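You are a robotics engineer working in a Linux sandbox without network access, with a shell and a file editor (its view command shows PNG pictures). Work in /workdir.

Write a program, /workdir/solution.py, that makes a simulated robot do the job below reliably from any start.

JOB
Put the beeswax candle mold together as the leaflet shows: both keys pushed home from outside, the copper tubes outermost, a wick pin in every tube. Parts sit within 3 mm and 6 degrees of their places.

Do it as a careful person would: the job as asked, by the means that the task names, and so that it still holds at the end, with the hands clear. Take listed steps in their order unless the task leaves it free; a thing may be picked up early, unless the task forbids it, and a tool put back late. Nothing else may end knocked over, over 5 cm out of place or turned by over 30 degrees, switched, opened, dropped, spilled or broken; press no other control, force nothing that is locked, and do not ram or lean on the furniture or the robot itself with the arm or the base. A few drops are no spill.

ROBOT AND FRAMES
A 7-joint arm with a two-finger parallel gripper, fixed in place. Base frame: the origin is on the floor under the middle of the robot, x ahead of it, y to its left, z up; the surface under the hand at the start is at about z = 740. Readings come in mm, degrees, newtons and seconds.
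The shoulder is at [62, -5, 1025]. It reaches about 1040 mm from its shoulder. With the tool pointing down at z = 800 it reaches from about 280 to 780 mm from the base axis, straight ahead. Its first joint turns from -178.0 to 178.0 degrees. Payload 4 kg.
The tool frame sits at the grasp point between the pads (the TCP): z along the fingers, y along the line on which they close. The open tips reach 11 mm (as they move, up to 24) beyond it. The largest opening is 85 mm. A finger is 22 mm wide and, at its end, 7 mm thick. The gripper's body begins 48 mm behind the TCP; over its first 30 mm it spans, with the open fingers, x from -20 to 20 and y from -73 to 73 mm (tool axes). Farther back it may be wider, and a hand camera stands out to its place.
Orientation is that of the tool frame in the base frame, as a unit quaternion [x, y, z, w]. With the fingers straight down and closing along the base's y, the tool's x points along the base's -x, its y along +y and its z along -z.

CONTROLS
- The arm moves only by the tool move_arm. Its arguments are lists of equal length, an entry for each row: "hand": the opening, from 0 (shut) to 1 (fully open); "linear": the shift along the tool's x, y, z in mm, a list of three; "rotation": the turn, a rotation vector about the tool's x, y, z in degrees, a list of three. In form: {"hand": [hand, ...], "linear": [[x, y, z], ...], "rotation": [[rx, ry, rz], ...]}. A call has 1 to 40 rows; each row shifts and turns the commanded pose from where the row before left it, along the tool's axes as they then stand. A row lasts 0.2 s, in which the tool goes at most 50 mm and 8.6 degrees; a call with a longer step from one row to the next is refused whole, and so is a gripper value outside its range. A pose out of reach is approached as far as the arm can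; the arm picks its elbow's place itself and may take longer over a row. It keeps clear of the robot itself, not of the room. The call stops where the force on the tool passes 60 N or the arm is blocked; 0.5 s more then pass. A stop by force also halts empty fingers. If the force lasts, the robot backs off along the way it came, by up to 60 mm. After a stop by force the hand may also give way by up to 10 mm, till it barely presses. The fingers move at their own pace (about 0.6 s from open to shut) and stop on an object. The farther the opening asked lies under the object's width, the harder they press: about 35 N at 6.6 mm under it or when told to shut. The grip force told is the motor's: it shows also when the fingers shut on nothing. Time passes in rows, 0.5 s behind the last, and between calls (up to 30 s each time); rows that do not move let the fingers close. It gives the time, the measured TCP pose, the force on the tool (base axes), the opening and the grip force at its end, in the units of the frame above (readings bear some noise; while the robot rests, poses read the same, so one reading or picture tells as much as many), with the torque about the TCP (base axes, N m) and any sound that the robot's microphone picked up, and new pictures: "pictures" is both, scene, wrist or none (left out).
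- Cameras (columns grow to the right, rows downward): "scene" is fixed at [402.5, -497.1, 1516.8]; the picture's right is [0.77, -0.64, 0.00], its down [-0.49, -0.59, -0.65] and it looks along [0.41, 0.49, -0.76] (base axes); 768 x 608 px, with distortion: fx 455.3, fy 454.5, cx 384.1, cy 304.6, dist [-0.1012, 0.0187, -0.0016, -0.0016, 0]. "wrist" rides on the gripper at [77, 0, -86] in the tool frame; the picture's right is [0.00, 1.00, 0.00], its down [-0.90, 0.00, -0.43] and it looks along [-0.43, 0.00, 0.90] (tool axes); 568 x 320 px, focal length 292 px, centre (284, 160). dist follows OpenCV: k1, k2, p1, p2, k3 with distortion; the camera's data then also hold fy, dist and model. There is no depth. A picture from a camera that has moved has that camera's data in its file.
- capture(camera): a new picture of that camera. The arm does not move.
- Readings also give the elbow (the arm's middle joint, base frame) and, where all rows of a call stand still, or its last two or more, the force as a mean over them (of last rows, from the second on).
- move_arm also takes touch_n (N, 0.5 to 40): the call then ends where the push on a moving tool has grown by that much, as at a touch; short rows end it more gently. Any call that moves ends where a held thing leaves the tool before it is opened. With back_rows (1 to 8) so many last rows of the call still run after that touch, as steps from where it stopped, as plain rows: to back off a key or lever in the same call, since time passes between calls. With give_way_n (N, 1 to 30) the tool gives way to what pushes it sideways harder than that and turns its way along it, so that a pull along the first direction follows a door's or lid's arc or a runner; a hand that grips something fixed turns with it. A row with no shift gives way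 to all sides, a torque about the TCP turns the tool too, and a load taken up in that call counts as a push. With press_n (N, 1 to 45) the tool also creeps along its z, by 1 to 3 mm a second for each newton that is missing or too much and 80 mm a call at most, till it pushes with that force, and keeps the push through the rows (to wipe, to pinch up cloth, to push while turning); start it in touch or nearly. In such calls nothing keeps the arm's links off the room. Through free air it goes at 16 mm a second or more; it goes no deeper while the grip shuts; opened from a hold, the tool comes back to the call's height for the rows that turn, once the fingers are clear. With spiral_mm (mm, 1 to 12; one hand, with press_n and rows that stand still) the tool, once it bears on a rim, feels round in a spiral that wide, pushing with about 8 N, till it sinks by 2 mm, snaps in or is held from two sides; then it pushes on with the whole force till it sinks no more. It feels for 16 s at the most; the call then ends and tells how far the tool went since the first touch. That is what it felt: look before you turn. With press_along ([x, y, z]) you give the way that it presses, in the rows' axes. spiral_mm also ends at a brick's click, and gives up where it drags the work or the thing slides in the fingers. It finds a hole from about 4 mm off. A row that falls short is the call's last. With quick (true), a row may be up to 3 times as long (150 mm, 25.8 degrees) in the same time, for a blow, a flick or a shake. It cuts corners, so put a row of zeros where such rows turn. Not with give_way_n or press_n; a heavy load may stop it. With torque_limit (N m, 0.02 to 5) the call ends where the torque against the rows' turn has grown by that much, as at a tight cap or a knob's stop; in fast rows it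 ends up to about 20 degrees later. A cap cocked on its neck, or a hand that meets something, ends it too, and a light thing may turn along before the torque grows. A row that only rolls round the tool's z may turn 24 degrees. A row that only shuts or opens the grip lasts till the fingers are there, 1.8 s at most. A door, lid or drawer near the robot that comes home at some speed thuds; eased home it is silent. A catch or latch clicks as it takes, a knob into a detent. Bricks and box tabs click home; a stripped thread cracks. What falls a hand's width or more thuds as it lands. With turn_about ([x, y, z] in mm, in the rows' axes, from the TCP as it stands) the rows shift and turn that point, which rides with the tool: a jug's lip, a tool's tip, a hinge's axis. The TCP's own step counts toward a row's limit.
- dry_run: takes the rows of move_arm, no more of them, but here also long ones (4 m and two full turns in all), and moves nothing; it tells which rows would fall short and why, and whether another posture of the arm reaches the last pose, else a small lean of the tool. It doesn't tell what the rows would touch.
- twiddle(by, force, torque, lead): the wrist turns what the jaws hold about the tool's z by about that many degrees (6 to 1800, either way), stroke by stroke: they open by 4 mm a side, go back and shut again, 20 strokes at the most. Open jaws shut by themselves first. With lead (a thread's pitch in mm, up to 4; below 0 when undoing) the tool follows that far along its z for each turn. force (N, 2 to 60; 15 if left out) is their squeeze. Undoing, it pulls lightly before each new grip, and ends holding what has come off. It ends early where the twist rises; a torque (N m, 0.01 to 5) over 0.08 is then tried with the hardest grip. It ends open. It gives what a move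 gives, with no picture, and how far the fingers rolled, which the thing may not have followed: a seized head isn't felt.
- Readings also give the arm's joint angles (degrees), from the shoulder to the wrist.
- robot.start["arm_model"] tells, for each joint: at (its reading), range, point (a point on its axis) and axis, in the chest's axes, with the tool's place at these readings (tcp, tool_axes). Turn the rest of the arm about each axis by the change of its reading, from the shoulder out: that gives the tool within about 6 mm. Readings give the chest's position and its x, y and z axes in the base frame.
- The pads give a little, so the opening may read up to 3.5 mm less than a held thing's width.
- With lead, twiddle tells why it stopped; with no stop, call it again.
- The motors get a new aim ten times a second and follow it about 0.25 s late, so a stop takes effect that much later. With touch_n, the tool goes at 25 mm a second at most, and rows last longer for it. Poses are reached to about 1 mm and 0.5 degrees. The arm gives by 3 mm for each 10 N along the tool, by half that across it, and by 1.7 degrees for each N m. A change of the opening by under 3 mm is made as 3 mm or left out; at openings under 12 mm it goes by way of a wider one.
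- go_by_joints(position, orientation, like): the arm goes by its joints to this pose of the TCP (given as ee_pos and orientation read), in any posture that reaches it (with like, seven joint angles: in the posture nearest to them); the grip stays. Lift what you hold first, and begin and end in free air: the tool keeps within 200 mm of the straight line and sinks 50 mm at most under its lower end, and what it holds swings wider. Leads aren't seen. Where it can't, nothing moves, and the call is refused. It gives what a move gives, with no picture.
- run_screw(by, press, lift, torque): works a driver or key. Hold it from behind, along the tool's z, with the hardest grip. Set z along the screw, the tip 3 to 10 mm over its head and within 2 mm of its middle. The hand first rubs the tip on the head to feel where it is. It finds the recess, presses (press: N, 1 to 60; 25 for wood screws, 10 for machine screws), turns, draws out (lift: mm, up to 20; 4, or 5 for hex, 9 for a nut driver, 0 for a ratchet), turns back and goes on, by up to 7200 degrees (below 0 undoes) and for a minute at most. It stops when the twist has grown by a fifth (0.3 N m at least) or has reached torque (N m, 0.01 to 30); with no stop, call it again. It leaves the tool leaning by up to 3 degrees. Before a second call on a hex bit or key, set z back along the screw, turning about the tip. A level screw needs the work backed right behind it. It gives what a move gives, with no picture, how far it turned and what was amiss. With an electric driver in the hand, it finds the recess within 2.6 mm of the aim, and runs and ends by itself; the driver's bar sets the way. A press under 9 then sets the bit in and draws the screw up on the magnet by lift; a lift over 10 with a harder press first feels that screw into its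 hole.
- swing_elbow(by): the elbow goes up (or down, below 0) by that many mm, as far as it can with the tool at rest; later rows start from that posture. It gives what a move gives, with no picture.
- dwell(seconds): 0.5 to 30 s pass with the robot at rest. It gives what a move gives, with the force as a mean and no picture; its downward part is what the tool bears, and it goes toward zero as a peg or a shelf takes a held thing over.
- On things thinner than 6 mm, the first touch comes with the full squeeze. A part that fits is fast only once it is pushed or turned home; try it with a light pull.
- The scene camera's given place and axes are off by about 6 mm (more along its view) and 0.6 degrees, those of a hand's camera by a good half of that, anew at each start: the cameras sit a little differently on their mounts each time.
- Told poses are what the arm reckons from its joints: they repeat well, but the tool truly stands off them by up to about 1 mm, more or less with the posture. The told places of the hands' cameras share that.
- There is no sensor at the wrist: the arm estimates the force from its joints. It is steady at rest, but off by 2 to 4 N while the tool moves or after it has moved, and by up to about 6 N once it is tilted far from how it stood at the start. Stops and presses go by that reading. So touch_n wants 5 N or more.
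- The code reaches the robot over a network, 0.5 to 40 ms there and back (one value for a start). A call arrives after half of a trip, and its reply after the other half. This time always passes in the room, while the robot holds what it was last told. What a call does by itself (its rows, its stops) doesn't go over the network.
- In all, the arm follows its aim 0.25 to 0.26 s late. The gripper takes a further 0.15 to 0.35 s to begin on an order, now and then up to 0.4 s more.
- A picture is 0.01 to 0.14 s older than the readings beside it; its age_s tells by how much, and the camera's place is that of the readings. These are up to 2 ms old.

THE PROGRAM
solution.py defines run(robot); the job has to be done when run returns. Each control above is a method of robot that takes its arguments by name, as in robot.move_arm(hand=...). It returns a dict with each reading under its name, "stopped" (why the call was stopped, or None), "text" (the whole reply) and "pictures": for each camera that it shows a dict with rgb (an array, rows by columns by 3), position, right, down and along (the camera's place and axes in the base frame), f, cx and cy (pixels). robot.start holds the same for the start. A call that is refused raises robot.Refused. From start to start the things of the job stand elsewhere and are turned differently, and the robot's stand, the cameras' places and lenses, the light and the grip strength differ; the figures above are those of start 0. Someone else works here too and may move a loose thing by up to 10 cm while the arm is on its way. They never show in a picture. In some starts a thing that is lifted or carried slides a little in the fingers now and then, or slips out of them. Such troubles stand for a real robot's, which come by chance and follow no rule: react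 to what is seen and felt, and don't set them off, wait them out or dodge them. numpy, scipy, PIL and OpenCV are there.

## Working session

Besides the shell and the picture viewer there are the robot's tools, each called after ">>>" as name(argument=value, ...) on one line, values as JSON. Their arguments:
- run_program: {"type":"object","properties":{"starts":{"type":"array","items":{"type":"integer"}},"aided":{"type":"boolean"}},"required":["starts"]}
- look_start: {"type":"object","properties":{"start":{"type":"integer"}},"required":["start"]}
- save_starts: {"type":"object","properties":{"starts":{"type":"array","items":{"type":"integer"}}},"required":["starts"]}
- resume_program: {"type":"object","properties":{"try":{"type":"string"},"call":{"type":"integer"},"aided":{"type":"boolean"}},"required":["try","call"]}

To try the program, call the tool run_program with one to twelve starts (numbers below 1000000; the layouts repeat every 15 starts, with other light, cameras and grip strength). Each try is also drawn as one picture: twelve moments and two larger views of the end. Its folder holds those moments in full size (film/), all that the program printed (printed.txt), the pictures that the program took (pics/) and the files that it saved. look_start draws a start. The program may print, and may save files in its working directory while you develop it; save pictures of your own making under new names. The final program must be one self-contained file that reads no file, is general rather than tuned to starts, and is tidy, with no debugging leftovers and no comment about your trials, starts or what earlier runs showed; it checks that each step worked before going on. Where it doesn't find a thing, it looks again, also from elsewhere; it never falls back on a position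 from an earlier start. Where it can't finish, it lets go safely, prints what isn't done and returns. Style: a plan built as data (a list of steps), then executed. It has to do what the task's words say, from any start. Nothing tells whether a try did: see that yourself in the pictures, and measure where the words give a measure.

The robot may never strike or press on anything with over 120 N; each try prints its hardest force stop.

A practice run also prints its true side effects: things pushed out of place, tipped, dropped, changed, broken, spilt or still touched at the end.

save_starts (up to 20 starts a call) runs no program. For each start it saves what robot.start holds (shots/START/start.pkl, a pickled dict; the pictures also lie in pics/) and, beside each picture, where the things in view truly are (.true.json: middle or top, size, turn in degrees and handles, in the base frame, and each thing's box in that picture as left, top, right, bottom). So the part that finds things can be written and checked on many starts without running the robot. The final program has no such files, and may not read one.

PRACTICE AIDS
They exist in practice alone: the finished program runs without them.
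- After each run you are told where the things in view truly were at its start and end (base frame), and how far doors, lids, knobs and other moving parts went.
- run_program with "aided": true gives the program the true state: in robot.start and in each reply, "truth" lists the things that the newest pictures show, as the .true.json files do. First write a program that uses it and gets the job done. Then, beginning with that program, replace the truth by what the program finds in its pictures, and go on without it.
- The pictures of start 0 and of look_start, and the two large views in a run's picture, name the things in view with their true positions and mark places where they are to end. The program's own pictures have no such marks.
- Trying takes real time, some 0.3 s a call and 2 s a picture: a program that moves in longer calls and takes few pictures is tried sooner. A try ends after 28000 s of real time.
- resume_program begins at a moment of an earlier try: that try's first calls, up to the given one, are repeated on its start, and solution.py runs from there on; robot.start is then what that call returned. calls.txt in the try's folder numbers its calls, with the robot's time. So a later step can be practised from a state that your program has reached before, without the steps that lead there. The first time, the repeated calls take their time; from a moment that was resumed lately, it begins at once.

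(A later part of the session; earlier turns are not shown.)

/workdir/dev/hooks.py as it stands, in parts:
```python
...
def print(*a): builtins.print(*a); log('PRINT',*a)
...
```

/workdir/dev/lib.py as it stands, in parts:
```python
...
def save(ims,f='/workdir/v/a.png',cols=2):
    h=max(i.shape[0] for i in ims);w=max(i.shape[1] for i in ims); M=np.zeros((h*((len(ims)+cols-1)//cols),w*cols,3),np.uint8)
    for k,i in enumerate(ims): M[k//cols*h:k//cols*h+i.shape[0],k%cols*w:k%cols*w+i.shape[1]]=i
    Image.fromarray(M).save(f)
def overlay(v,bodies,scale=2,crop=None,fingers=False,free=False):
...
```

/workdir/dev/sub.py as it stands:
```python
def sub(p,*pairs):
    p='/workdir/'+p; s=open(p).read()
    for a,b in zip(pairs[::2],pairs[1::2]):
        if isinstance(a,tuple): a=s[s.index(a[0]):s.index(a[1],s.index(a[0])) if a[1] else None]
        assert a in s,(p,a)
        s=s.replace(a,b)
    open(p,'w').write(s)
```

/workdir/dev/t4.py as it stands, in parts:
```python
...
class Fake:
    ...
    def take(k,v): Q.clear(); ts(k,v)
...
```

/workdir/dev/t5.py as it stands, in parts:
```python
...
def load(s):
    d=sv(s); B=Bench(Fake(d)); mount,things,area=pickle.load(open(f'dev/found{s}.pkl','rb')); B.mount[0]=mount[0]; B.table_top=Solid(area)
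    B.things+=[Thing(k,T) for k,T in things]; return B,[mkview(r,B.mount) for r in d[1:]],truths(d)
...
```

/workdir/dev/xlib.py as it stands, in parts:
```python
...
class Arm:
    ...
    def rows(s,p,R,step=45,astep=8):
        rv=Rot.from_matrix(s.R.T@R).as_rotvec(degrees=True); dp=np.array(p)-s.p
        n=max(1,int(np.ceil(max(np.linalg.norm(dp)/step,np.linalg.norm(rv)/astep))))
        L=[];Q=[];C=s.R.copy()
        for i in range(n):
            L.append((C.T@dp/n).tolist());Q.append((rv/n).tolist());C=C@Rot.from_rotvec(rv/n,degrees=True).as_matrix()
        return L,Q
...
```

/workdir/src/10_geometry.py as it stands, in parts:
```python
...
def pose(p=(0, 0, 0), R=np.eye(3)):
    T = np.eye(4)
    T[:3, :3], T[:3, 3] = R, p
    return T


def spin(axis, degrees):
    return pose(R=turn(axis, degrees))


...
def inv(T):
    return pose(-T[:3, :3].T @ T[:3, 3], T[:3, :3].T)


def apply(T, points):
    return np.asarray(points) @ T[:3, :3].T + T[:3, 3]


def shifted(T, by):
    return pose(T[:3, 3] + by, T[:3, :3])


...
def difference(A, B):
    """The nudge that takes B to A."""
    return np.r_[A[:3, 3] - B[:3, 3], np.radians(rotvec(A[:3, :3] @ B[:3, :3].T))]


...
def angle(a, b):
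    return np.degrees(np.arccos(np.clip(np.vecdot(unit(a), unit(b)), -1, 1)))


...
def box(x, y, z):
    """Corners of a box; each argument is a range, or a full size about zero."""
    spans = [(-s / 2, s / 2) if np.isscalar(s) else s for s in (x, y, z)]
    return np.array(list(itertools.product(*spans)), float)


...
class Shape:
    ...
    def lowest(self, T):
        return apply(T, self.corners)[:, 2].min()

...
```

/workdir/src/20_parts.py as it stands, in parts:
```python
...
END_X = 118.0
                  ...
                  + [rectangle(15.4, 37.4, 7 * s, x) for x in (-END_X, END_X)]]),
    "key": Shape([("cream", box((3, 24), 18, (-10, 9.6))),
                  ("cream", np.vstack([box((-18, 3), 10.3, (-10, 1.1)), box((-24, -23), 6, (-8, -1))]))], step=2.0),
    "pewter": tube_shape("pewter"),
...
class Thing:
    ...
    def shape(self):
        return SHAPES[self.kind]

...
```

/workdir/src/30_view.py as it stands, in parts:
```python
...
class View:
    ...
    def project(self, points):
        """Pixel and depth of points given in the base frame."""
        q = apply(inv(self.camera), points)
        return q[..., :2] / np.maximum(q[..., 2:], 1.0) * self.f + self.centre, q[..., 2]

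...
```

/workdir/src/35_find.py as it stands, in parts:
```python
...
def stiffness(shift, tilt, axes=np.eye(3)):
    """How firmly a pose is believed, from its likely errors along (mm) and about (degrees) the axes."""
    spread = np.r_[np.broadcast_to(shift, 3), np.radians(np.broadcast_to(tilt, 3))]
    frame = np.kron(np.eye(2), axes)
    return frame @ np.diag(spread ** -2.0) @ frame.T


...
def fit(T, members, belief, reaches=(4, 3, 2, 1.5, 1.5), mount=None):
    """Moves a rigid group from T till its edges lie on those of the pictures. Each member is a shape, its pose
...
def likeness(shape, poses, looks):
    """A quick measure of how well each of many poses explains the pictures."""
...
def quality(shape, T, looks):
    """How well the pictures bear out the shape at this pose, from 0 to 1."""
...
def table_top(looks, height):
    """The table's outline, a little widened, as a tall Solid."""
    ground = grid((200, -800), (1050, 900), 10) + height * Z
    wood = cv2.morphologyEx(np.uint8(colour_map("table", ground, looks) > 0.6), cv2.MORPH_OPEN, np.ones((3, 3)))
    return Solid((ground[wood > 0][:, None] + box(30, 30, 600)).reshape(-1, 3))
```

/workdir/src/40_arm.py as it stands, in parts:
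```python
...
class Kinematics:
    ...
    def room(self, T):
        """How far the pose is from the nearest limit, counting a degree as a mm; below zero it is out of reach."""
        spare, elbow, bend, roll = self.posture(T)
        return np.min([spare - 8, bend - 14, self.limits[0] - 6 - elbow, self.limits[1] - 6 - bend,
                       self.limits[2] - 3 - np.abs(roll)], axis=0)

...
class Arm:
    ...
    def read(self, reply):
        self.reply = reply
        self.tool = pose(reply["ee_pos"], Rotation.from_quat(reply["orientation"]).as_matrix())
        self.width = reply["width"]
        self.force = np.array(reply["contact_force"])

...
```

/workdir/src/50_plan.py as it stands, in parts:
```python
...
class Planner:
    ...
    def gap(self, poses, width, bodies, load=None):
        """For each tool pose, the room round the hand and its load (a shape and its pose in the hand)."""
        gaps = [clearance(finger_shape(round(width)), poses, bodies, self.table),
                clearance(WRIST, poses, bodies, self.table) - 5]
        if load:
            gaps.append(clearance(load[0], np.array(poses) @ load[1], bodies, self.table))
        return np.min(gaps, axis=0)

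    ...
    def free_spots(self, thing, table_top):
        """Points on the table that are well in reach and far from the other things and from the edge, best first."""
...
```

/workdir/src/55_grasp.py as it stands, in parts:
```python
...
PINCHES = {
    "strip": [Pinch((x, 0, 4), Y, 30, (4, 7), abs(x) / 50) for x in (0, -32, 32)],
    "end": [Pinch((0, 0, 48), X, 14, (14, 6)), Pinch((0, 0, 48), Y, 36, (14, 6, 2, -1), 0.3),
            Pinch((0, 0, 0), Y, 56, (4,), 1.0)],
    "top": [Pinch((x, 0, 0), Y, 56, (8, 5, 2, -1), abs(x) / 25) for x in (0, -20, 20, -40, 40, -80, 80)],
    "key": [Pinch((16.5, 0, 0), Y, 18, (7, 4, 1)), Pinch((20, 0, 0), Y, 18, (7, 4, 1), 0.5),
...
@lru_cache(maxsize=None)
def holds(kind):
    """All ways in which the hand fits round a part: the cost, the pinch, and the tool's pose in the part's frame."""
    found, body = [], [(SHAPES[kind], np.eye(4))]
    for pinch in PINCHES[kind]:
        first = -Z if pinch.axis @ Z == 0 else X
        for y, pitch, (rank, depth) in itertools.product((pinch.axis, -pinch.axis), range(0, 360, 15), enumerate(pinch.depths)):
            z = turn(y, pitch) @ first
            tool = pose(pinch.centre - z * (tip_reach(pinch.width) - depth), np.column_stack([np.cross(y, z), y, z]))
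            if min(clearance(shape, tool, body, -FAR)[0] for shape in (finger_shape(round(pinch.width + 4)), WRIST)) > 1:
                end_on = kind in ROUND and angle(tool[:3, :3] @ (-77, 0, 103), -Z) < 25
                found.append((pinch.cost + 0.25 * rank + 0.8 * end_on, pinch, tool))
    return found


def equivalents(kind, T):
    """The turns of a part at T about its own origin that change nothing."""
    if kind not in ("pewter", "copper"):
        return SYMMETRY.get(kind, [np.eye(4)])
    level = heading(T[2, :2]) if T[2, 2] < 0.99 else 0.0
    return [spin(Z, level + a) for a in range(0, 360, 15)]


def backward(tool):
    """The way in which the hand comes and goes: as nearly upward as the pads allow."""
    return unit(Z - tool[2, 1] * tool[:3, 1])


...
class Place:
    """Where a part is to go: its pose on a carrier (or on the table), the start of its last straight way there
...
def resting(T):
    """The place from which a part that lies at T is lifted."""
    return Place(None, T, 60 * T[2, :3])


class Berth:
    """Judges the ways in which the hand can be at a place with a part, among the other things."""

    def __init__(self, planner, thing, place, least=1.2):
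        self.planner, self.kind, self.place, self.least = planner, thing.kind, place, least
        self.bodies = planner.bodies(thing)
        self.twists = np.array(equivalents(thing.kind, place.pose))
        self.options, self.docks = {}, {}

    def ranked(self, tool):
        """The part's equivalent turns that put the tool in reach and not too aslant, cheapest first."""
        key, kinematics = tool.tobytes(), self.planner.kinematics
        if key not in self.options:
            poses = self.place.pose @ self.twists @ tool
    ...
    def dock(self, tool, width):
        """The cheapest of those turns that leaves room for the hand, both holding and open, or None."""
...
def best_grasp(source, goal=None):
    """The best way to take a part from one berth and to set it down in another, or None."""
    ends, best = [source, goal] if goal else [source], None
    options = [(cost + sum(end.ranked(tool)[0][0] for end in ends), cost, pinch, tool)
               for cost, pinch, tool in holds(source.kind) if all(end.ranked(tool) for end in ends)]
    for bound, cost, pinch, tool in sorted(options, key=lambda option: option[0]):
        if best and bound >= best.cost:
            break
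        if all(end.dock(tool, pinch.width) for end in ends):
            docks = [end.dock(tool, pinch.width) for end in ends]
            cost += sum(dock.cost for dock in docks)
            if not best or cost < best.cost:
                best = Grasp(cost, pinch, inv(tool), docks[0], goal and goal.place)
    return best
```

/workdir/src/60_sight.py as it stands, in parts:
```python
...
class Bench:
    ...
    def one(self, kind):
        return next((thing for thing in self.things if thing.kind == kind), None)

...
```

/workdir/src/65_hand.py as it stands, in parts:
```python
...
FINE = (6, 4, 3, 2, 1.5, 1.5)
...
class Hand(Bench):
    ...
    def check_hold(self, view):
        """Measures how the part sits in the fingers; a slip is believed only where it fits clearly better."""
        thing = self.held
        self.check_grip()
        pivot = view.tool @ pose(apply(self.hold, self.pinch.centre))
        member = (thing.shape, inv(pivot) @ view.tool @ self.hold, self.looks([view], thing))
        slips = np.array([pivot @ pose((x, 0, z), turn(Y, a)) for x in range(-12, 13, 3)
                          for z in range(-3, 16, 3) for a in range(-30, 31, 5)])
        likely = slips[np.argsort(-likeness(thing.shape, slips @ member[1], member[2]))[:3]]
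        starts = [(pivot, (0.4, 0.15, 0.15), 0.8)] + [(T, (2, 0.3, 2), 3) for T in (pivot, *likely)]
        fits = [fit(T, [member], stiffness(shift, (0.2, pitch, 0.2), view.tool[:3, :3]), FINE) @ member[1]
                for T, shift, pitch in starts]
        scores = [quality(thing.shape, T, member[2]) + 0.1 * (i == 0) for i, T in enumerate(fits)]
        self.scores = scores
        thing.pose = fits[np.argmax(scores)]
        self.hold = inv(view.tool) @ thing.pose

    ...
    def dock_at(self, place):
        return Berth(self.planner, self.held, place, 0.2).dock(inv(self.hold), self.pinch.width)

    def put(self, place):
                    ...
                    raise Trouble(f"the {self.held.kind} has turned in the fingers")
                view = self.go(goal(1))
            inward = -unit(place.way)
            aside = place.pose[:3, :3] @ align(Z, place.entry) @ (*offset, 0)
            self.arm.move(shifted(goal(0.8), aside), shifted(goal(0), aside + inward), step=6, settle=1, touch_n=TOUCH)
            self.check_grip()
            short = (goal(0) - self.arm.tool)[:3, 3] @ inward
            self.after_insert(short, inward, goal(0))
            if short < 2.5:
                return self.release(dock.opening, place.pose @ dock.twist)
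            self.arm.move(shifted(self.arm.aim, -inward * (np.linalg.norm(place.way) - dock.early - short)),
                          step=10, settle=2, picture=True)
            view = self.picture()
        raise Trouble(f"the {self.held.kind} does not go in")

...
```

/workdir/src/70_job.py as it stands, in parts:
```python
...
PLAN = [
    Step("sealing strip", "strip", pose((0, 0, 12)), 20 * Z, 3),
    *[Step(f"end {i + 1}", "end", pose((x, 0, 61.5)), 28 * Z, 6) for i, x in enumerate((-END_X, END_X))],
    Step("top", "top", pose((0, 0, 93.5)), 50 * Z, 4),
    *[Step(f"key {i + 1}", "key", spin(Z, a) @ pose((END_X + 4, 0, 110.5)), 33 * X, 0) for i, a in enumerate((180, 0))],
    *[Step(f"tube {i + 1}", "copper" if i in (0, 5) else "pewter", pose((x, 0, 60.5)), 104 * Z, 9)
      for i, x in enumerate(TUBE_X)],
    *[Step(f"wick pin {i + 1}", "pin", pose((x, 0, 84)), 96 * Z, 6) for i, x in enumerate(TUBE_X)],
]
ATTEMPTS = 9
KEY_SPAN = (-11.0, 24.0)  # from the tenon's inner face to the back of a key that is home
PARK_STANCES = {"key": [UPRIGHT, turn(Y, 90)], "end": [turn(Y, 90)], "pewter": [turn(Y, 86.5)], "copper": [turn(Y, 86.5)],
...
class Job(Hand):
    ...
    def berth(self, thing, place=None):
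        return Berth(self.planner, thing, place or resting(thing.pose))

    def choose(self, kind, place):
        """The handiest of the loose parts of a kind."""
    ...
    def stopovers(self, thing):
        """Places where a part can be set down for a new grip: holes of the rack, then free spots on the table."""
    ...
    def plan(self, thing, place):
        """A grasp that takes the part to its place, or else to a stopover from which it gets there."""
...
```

View /workdir/v/a.png

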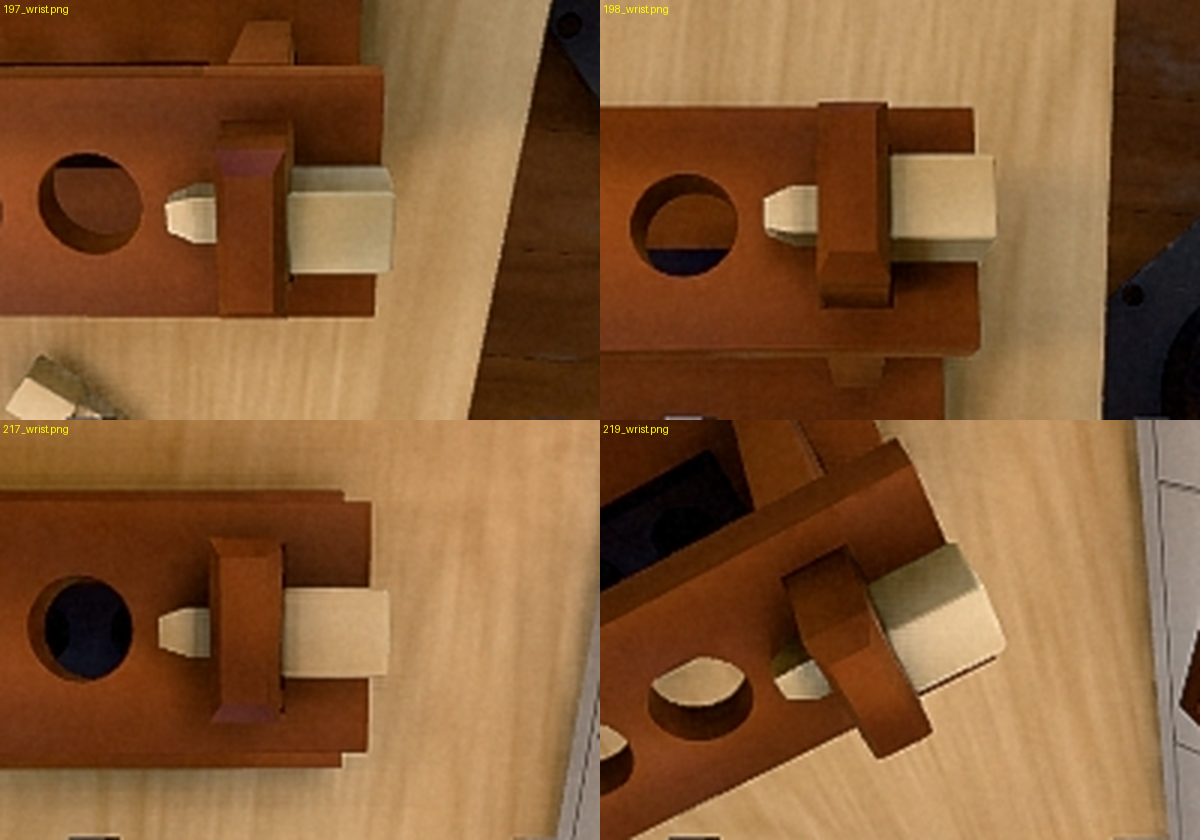

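```bash
cd /workdir; python - <<'E'
exec(open('dev/sub.py').read())
sub('src/20_parts.py','box((3, 24), 18','box((2, 24), 18','box((-18, 3), 10.3','box((-18, 2), 10.3')
sub('src/70_job.py','pose((END_X + 4, 0, 110.5)), 33 * X, 0)','pose((END_X + 5, 0, 110.7)), 32 * X, 8)','pose((x, 0, 84)), 96 * Z','pose((x, 0, 82.5)), 97 * Z','KEY_SPAN = (-11.0, 24.0)','KEY_SPAN = (-12.0, 24.0)')
sub('src/65_hand.py',('        slips = np.array([pivot @ pose','        self.scores = scores'),'''        slips = np.array([shifted(pivot, -by * backward(view.tool)) @ spin(Y, a) for by in range(0, 16, 3) for a in range(-40, 41, 4)])
        likely = slips[np.argsort(-likeness(thing.shape, slips @ member[1], member[2]))[:3]]
        starts = [(pivot, (0.4, 0.15, 0.15), 0.8)] + [(T, (1, 0.3, 1), 3) for T in (pivot, *likely)]
        fits = [fit(T, [member], stiffness(shift, (0.2, pitch, 0.2), view.tool[:3, :3]), FINE) for T, shift, pitch in starts]
        moves = np.array([difference(T, pivot) for T in fits]) * (1, 1, 1, 20, 20, 20)
        fits = [T @ member[1] for T in fits]
        scores = [quality(thing.shape, T, member[2]) - min(0.14, 0.03 * np.linalg.norm(move)) for T, move in zip(fits, moves)]
''','if short < 2.5:','if short + dock.early < place.early + 2.5:')
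E
cat dev/t10.py dev/t5.py | head -60
```

```text
__name__='x'; exec(open('/workdir/dev/t5.py').read())
for s in map(int,sys.argv[1:]):
    B,V,tr=load(s); base=B.one('base'); K=B.arm.kinematics; print('start',s)
    for st in PLAN:
        pl=Place(base,st.local,st.entry,st.early)
        th=min([t for t in B.things if t.kind==st.kind and t.place is None],key=lambda t:angle(t.pose[:3,2],Z))
        t0=time.time(); g=B.planner.grasp(th,th.pose,pl); dt=time.time()-t0
        if g:
            a=th.pose@g.take.twist@inv(g.hold); b=pl.pose@g.put.twist@inv(g.hold)
            if g.cost>1.5 or dt>1: print(f'  {st.name:13} {dt:.1f}s cost {g.cost:.1f} w{g.pinch.width} tilt {angle(a[:3,2],-Z):.0f}/{angle(b[:3,2],-Z):.0f} open {g.take.opening:.0f}/{g.put.opening:.0f} early {g.put.early} room {K.room(a):.0f}/{K.room(b):.0f} q7 {K.posture(a)[3]:.0f}/{K.posture(b)[3]:.0f}')
        else:
            g=B.planner.grasp(th,th.pose); print(f'  {st.name:13} {dt:.1f}s NONE',th.pose[:3,3],th.pose[:3,2],g and (g.pinch.centre,round(g.cost,1)))
        th.place=st.local; th.pose=pl.pose
exec(open('/workdir/dev/lib.py').read())
class Fake:
    def __init__(s,d): s.start=d[0]
def load(s):
    d=sv(s); B=Bench(Fake(d)); mount,things,area=pickle.load(open(f'dev/found{s}.pkl','rb')); B.mount[0]=mount[0]; B.table_top=Solid(area)
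    B.things+=[Thing(k,T) for k,T in things]; return B,[mkview(r,B.mount) for r in d[1:]],truths(d)
if __name__=='__main__':
 kind='pewter'; sh=SHAPES[kind]
 for s,p in ((30,(575,-264,802)),(32,(381,-159,751)),(36,(545,-217,802)),(39,(613,-344,799)),(44,(538,-106,759))):
    B,V,tr=load(s); B.things[:]=[t for t in B.things if t.kind not in('pewter','copper','key')]
    t=[t for t in tr if np.linalg.norm(np.subtract(t['centre'],p))<3][0]
    masked=[t.body for t in B.things if t.kind not in CARRIERS]; L=[(v,v.cover(B.bodies(),masked)) for v in V]
    C=np.array([pose(p,turn(Z,a)@turn(Y,t['tilt'])) for a in range(0,360,6)]); T=C[likeness(sh,C,L).argmax()]
    T=fit(T,[(sh,np.eye(4),L)],LOOSE); G=np.array(guesses(kind,L,B.table_top,744)); G=G[buried(sh,G,B.bodies())<.5]; lk=likeness(sh,G,L); Q=np.array(best_apart(kind,lk,G,300)); e=apart(kind,Q,T)
    col=sum(colour_votes(sh,T[None],v,c) for v,c in L)
    print(s,t['tilt'],T[:3,3],T[:3,2],'q',round(quality(sh,T,L),2),'col',(col[0]/col[1]),'like',likeness(sh,T[None],L),'min guess',apart(kind,G,T).min().round(),'ranks',[(int(i),int(e[i])) for i in np.flatnonzero(e<25)[:4]],np.sort(lk)[::-1][[0,12,50,200]], apply(inv(B.one('rack').pose),T[:3,3]))
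    pts,nrm,_=sh.skin; w=apply(T,pts); tn=[]
    for v,c in L:
        seen,_,wh=v.seen(w,c); f=((v.camera[:3,3]-w)*(nrm@T[:3,:3].T)).sum(1)>0; tn.append(v.tones[wh[:,1],wh[:,0]][seen&f])
    print('   tones',*np.percentile(np.vstack(tn),[20,50,80],axis=0).T)
```

```bash
cd /workdir; sed -i 's/B=Bench(Fake(d))/B=Job(Fake(d))/' dev/t5.py; cat > dev/t10.py <<'E'
__name__='x'; exec(open('/workdir/dev/t5.py').read())
def show(B,th,g):
    K=B.arm.kinematics; a=th.pose@g.take.twist@inv(g.hold); d=B.berth(th,g.place).dock(inv(g.hold),g.pinch.width); b=g.place.pose@d.twist@inv(g.hold)
    return f'cost {g.cost:.1f} at {g.pinch.centre} tilt {angle(a[:3,2],-Z):.0f}/{angle(b[:3,2],-Z):.0f} open {g.take.opening:.0f}/{d.opening:.0f} early {d.early} room {K.room(a):.0f}/{K.room(b):.0f} -> {g.place.carrier and g.place.carrier.kind}'
for s in map(int,sys.argv[1:]):
    B,V,tr=load(s); base=B.one('base'); print('start',s)
    for st in PLAN:
        pl=Place(base,st.local,st.entry,st.early); t0=time.time(); th=B.choose(st.kind,pl)
        for hop in range(3):
            g=B.plan(th,pl); dt=time.time()-t0; t0=time.time()
            if not g: print(f'  {st.name:13} {dt:.1f}s NONE',th.pose[:3,3],th.pose[:3,2]); break
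            if g.cost>2 or dt>2 or hop or g.place is not pl: print(f'  {st.name:13} {dt:.1f}s',th.pose[:3,3].round(),show(B,th,g))
            if g.place is pl: break
            th.pose=g.place.pose
        th.place=st.local; th.pose=pl.pose
E
(python dev/t10.py 30 32 33 36 > /tmp/a.txt 2>&1 &  python dev/t10.py 37 39 43 44 > /tmp/b.txt 2>&1; wait); cat /tmp/a.txt /tmp/b.txt
```

```text
start 30
  tube 5        2.1s [471. -28. 752.] cost 8.1 at (0, 0, 47) tilt 30/60 open 48/48 early 9 room 0/32 -> base
  tube 6        6.2s [ 546. -321.  751.] cost 10.2 at (0, 0, 0) tilt 19/75 open 32/40 early 0 room 37/20 -> rack
  tube 6        0.3s [ 510. -268.  802.] cost 0.3 at (0, 0, 47) tilt 0/0 open 48/48 early 0 room 42/41 -> base
start 32
  tube 4        6.5s [ 731. -198.  752.] cost 2.7 at (0, 0, 47) tilt 18/24 open 48/48 early 2 room 28/13 -> None
  tube 4        1.6s [480. 100. 752.] cost 9.5 at (0, 0, 47) tilt 19/75 open 48/48 early 9 room 6/22 -> base
  tube 5        6.7s NONE [ 381.34 -159.44  751.32] [-0.05  1.    0.06]
  tube 6        10.4s [ 444. -300.  751.] cost 5.9 at (0, 0, 47) tilt 27/60 open 40/48 early 0 room 23/30 -> rack
  tube 6        0.3s [ 429. -202.  802.] cost 0.4 at (0, 0, 47) tilt 0/0 open 48/48 early 0 room 32/44 -> base
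start 33
  top           0.4s [559. 635. 747.] cost 5.1 at (-20, 0, 0) tilt 30/30 open 76/76 early 0 room 10/16 -> base
  key 2         0.4s [384. 465. 757.] cost 2.3 at (16.5, 0, 0) tilt 16/15 open 38/38 early 4.0 room 43/30 -> base
  tube 5        9.4s [619.  -3. 751.] cost 7.8 at (0, 0, 24) tilt 42/45 open 34/42 early 0 room 10/24 -> rack
  tube 5        0.2s [ 425. -196.  802.] cost 0.3 at (0, 0, 47) tilt 0/0 open 48/48 early 0 room 31/43 -> base
  tube 6        8.2s [549. -13. 757.] cost 5.6 at (0, 0, 47) tilt 33/60 open 48/48 early 0 room 34/36 -> rack
  tube 6        0.2s [ 425. -196.  802.] cost 0.3 at (0, 0, 47) tilt 0/0 open 48/48 early 0 room 31/38 -> base
start 36
  tube 5        8.3s [ 583. -386.  752.] cost 9.3 at (0, 0, 47) tilt 30/60 open 35/48 early 9 room 9/14 -> base
  tube 6        11.4s [514. -80. 750.] cost 5.9 at (0, 0, 47) tilt 27/60 open 48/48 early 0 room 4/33 -> rack
  tube 6        0.2s [ 451. -310.  802.] cost 0.3 at (0, 0, 47) tilt 0/0 open 48/48 early 0 room 39/48 -> base
start 37
  top           0.9s NONE [469.46 670.82 757.01] [-0.08  0.35  0.93]
  key 2         0.5s [382. 424. 756.] cost 3.2 at (16.5, 0, 0) tilt 21/15 open 38/38 early 4.0 room 30/35 -> base
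  tube 3        1.7s [331. -30. 751.] cost 7.1 at (0, 0, 47) tilt 27/60 open 48/48 early 4.5 room 8/32 -> base
  tube 4        4.5s [ 647. -142.  751.] cost 7.3 at (0, 0, 47) tilt 30/60 open 48/48 early 4.5 room 23/29 -> base
  tube 5        9.2s [ 694. -171.  752.] cost 7.7 at (0, 0, 47) tilt 30/60 open 48/48 early 9 room 47/39 -> base
  tube 6        3.9s [ 357. -246.  750.] cost 8.6 at (0, 0, 47) tilt 19/75 open 48/48 early 0 room 5/27 -> rack
  tube 6        0.2s [ 387. -170.  802.] cost 0.4 at (0, 0, 47) tilt 0/0 open 48/48 early 0 room 23/46 -> base
start 39
  tube 3        3.6s [ 613. -344.  799.] cost 3.3 at (0, 0, 47) tilt 21/15 open 48/48 early 4.5 room 18/28 -> base
  tube 4        3.2s [ 479. -159.  753.] cost 6.3 at (0, 0, 47) tilt 42/45 open 48/48 early 9 room 22/20 -> base
  tube 5        7.0s NONE [ 789.63 -348.61  751.42] [-0.61  0.79  0.07]
  tube 6        3.0s [ 627. -160.  752.] cost 6.9 at (0, 0, 47) tilt 41/45 open 48/48 early 4.5 room 10/8 -> base
start 43
  sealing strip 0.6s NONE [620.22 464.27 757.78] [-0. -0.  1.]
  top           0.3s [619. 618. 752.] cost 3.3 at (0, 0, 0) tilt 28/30 open 76/76 early 0 room 23/2 -> base
  tube 4        3.4s [ 525. -403.  749.] cost 6.2 at (0, 0, 47) tilt 44/45 open 48/48 early 4.5 room 35/31 -> base
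  tube 5        6.8s [ 434. -185.  751.] cost 12.6 at (0, 0, 47) tilt 32/75 open 35/48 early 0 room 14/27 -> rack
  tube 5        0.2s [ 480. -215.  802.] cost 0.3 at (0, 0, 47) tilt 0/0 open 48/48 early 0 room 36/41 -> base
  tube 6        10.1s [530.  20. 751.] cost 6.0 at (0, 0, 47) tilt 26/60 open 48/48 early 0 room 1/36 -> rack
  tube 6        0.2s [ 480. -215.  802.] cost 0.3 at (0, 0, 47) tilt 0/0 open 48/48 early 0 room 36/36 -> base
start 44
  tube 4        1.2s [428. -15. 751.] cost 9.7 at (0, 0, 47) tilt 19/75 open 48/48 early 4.5 room 6/32 -> base
  tube 5        10.3s NONE [ 537.53 -106.65  759.17] [-0.06  1.    0.06]
  tube 6        6.9s [531. -24. 751.] cost 10.6 at (0, 0, 0) tilt 19/75 open 40/40 early 0 room 7/13 -> rack
  tube 6        0.2s [ 430. -216.  802.] cost 0.3 at (0, 0, 47) tilt 0/0 open 48/48 early 0 room 32/36 -> base
```

```bash
cd /workdir; cat > dev/t12.py <<'E'
__name__='x'; exec(open('/workdir/dev/t5.py').read())
def why(s,kind,p,gone=()):
    B,V,tr=load(s); B.things[:]=[t for t in B.things if t.kind not in gone]
    th=min([t for t in B.things if t.kind==kind],key=lambda t:np.linalg.norm(t.pose[:2,3]-p)); K=B.arm.kinematics
    print(s,kind,th.pose[:3,3],'x',th.pose[:3,0],'z',th.pose[:3,2],'lowest',th.shape.lowest(th.pose))
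    src=B.berth(th); rows=[]
    for c,pinch,tool in holds(kind):
        for cost,tw in src.ranked(tool):
            T=th.pose@tw@tool; lv=[shifted(T,backward(T)*by) for by in (0,10,25,45)]
            g=min(B.planner.gap([T],pinch.width,src.bodies)[0],B.planner.gap(lv,pinch.width+7,src.bodies).min())
            rows.append((g,pinch,T))
    rows.sort(key=lambda r:-r[0])
    for g,pinch,T in rows[:3]:
        lv=[shifted(T,backward(T)*by) for by in (0,10,25,45)]
        who=sorted([(round(float(B.planner.gap(lv,pinch.width+7,[t.body]).min()),1),t.kind) for t in B.things if t is not th])[:2]
        print('   gap',round(float(g),1),pinch.centre,'z',T[:3,2],'room',K.room(T).round(),K.room(np.array(lv)).min().round(),who)
    print('   reachable',len(rows),'best',best_grasp(src))
    return B,V,th
if 1:
    ims=[]
    for a in ((43,'strip',(620,464)),(37,'top',(469,670),('strip','end')),(32,'pewter',(381,-159)),(39,'pewter',(790,-349)),(44,'pewter',(537,-106))):
        B,V,th=why(*a)
        vs=sorted(V,key=lambda v:np.linalg.norm(v.project(th.pose[:3,3])[0]-(284,130))+(v.project(th.pose[:3,3])[1]<50)*999)[:2]
        ims+=[overlay(v,[th.body],1) for v in vs]
    save(ims,cols=2)
E
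python dev/t12.py 2>&1 | cut -c1-200
```

```text
43 strip [620.22 464.27 757.78] x [-1.   -0.05 -0.  ] z [-0. -0.  1.] lowest 747.5223435825
   gap 1.4 (-32, 0, 4) z [ 0.26  0.01 -0.97] room 40.0 35.0 [(1.4, 'end'), (6.3, 'tray')]
   gap 1.4 (32, 0, 4) z [ 0.26  0.01 -0.97] room 40.0 35.0 [(1.4, 'end'), (6.3, 'tray')]
   gap 1.4 (-32, 0, 4) z [ 0.26  0.01 -0.97] room 40.0 35.0 [(1.4, 'end'), (9.2, 'tray')]
   reachable 88 best Grasp(cost=np.float64(1.8199095461489394), pinch=Pinch(centre=(-32, 0, 4), axis=array([0., 1., 0.]), width=30, depths=(4, 7), cost=0.64), hold=array([[ -0.97,   0.  ,   0.26, -31.
       [  0.  ,   1.  ,   0.  ,   0.  ],
       [ -0.26,   0.  ,  -0.97,  15.23],
       [  0.  ,   0.  ,   0.  ,   1.  ]]), take=Dock(cost=np.float64(1.1799095461489395), twist=array([[1., 0., 0., 0.],
       [0., 1., 0., 0.],
       [0., 0., 1., 0.],
       [0., 0., 0., 1.]]), opening=37.0, early=0), place=None)
37 top [469.46 670.82 757.01] x [-0.98 -0.21 -0.01] z [-0.08  0.35  0.93] lowest 739.7307301867382
   gap -0.3 (0, 0, 0) z [ 0.75 -0.1  -0.66] room 4.0 -8.0 [(-0.3, 'base'), (-0.3, 'copper')]
   gap -0.3 (0, 0, 0) z [ 0.75 -0.1  -0.66] room 4.0 -8.0 [(-0.3, 'base'), (-0.3, 'copper')]
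   gap -0.3 (0, 0, 0) z [ 0.75 -0.1  -0.66] room 4.0 -8.0 [(-0.3, 'base'), (-0.3, 'copper')]
   reachable 66 best None
32 pewter [ 381.34 -159.44  751.32] x [-0.38  0.04 -0.92] z [-0.05  1.    0.06] lowest 739.6319891428398
   gap 0.5 (0, 0, 47) z [ 0.47  0.33 -0.82] room 0.0 -2.0 [(0.5, 'rack'), (1.1, 'base')]
   gap 0.5 (0, 0, 47) z [ 0.47  0.33 -0.82] room 0.0 -2.0 [(0.5, 'rack'), (1.1, 'base')]
   gap 0.5 (0, 0, 47) z [ 0.47  0.33 -0.82] room 0.0 -2.0 [(0.5, 'rack'), (1.1, 'base')]
   reachable 2482 best None
39 pewter [ 789.63 -348.61  751.42] x [ 0.05  0.12 -0.99] z [-0.61  0.79  0.07] lowest 739.6682827858746
   gap 0.4 (0, 0, 0) z [ 0.1  -0.49 -0.87] room 5.0 -4.0 [(0.4, 'pin'), (1.3, 'base')]
   gap 0.4 (0, 0, 0) z [ 0.1  -0.49 -0.87] room 5.0 -4.0 [(0.4, 'pin'), (1.3, 'base')]
   gap -1.3 (0, 0, 0) z [ 0.1  -0.49 -0.87] room 4.0 -5.0 [(-1.3, 'base'), (-1.3, 'copper')]
   reachable 1122 best None
44 pewter [ 537.53 -106.65  759.17] x [ 0.04  0.06 -1.  ] z [-0.06  1.    0.06] lowest 747.3995221238238
   gap -8.9 (0, 0, 47) z [-0.31 -0.86 -0.4 ] room 15.0 9.0 [(-8.9, 'rack'), (-6.7, 'copper')]
   gap -8.9 (0, 0, 47) z [-0.31 -0.86 -0.4 ] room 15.0 9.0 [(-8.9, 'rack'), (-6.7, 'copper')]
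   gap -9.4 (0, 0, 47) z [ 0.05 -0.83 -0.55] room 18.0 18.0 [(-9.4, 'rack'), (3.0, 'base')]
   reachable 2512 best None
```

View /workdir/v/a.png

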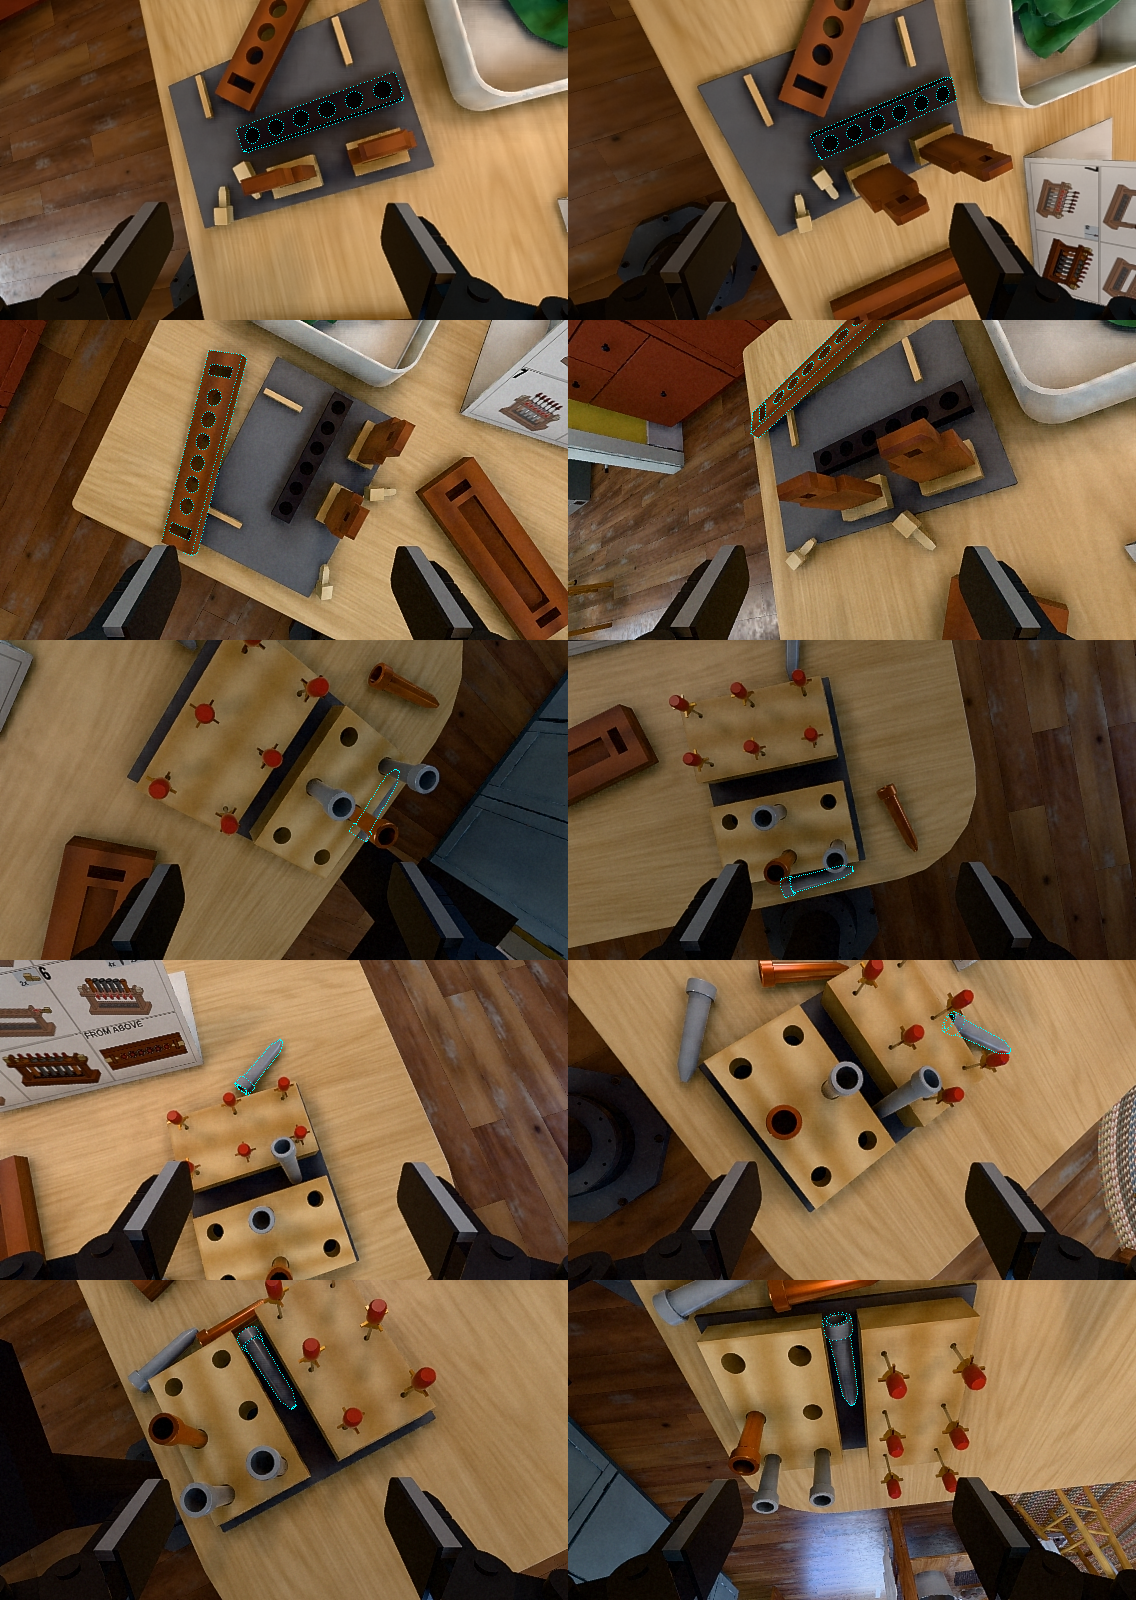

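```bash
cd /workdir; python - <<'E'
exec(open('dev/sub.py').read())
sub('src/55_grasp.py','def holds(kind):','def holds(kind, grain):','range(0, 360, 15), enumerate(pinch.depths)','range(0, 360, grain), enumerate(pinch.depths)',
 'def equivalents(kind, T):','def equivalents(kind, T, grain):','for a in range(0, 360, 15)]','for a in range(0, 360, grain)]',
 '''    """Judges the ways in which the hand can be at a place with a part, among the other things."""

    def __init__(self, planner, thing, place, least=1.2):
        self.planner, self.kind, self.place, self.least = planner, thing.kind, place, least
''','''    """Judges the ways in which the hand can be at a place with a part, among the other things: in steps of
    `grain` degrees, and keeping `least` mm clear."""

    def __init__(self, planner, thing, place, grain=15, least=1.2):
        self.planner, self.kind, self.place, self.grain, self.least = planner, thing.kind, place, grain, least
''','equivalents(thing.kind, place.pose))','equivalents(thing.kind, place.pose, grain))','in holds(source.kind) if','in holds(source.kind, source.grain) if',
 'Y, 30, (4, 7), abs(x) / 50) for x in (0, -32, 32)]','Y, 30, (4, 7, 2), abs(x) / 50) for x in (0, -16, 16, -32, 32, -64, 64)]',
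 '(8, 5, 2, -1), abs(x) / 25) for x in (0, -20, 20, -40, 40, -80, 80)]','(8, 5, 2, -1), abs(x) / 25) for x in (0, -20, 20, -40, 40, -80, 80, -120, 120)]')
sub('src/65_hand.py','Berth(self.planner, self.held, place, 0.2)','Berth(self.planner, self.held, place, 5, 0.2)')
E
cat > dev/t12.py <<'E'
__name__='x'; exec(open('/workdir/dev/t5.py').read())
def why(s,kind,p,gone=()):
    B,V,tr=load(s); B.things[:]=[t for t in B.things if t.kind not in gone]
    th=min([t for t in B.things if t.kind==kind],key=lambda t:np.linalg.norm(t.pose[:2,3]-p)); K=B.arm.kinematics
    B.things[:]=[t for t in B.things if t is th or not(t.kind in('pewter','copper') and t.pose[2,2]>.9)]
    for grain in (15,5):
        t0=time.time(); src=Berth(B.planner,th,resting(th.pose),grain); g=best_grasp(src)
        if not g: print(s,kind,grain,None,round(time.time()-t0)); continue
        T=th.pose@g.take.twist@inv(g.hold); lv=[shifted(T,backward(T)*by) for by in (0,10,25,45)]
        print(s,kind,grain,g.pinch.centre,'cost',round(g.cost,1),'z',T[:3,2],'open',g.take.opening,'gap',B.planner.gap(lv,g.take.opening,src.bodies).min().round(1),'room',K.room(np.array(lv)).round(),round(time.time()-t0),'s')
for a in ((43,'strip',(620,464)),(37,'top',(469,670),('strip','end')),(32,'pewter',(381,-159)),(39,'pewter',(790,-349)),(44,'pewter',(537,-106))): why(*a)
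E
python dev/t12.py 2>&1 | cut -c1-200
```

```text
43 strip 15 (-32, 0, 4) cost 1.8 z [ 0.26  0.01 -0.97] open 37.0 gap 1.4 room [40. 39. 38. 35.] 0 s
43 strip 5 (-16, 0, 4) cost 0.5 z [ 0.18  0.01 -0.98] open 50.0 gap 4.2 room [31. 30. 28. 25.] 1 s
37 top 15 None 0
37 top 5 None 1
32 pewter 15 None 2
32 pewter 5 None 18
39 pewter 15 None 2
39 pewter 5 (0, 0, -26) cost 3.6 z [ 0.21 -0.5  -0.84] open 39.2 gap 1.6 room [21. 19. 18. 14.] 7 s
44 pewter 15 None 3
44 pewter 5 None 26
```

```bash
cd /workdir; cat > dev/t13.py <<'E'
__name__='x'; exec(open('/workdir/dev/t5.py').read())
ims=[]
for s in (30,32,33,36,37,39,43,44):
    B,V,tr=load(s); im=np.full((380,260,3),255,np.uint8); px=lambda p:np.int32(np.column_stack([(p[:,0]-200)/4,(850-p[:,1])/4]))
    cv2.polylines(im,[cv2.convexHull(px(B.table_top.corners))],True,(0,150,0))
    for t in B.things:
        for so in t.shape.solids: cv2.polylines(im,[cv2.convexHull(px(apply(t.pose,so.corners)))],True,(0,0,0))
    n=[]
    for k,c in (('top',(255,0,0)),('strip',(0,0,255)),('pewter',(255,0,255))):
        th=B.one(k); st=list(B.stopovers(th)); n.append(len(st))
        for p in px(np.array(B.planner.free_spots(th,B.table_top))): cv2.circle(im,tuple(map(int,p)),3,c,-1)
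    cv2.putText(im,f'{s} {n}',(5,15),0,.5,(0,0,0)); ims.append(im)
save(ims,cols=4)
E
python dev/t13.py
```

```text
(no output)
```

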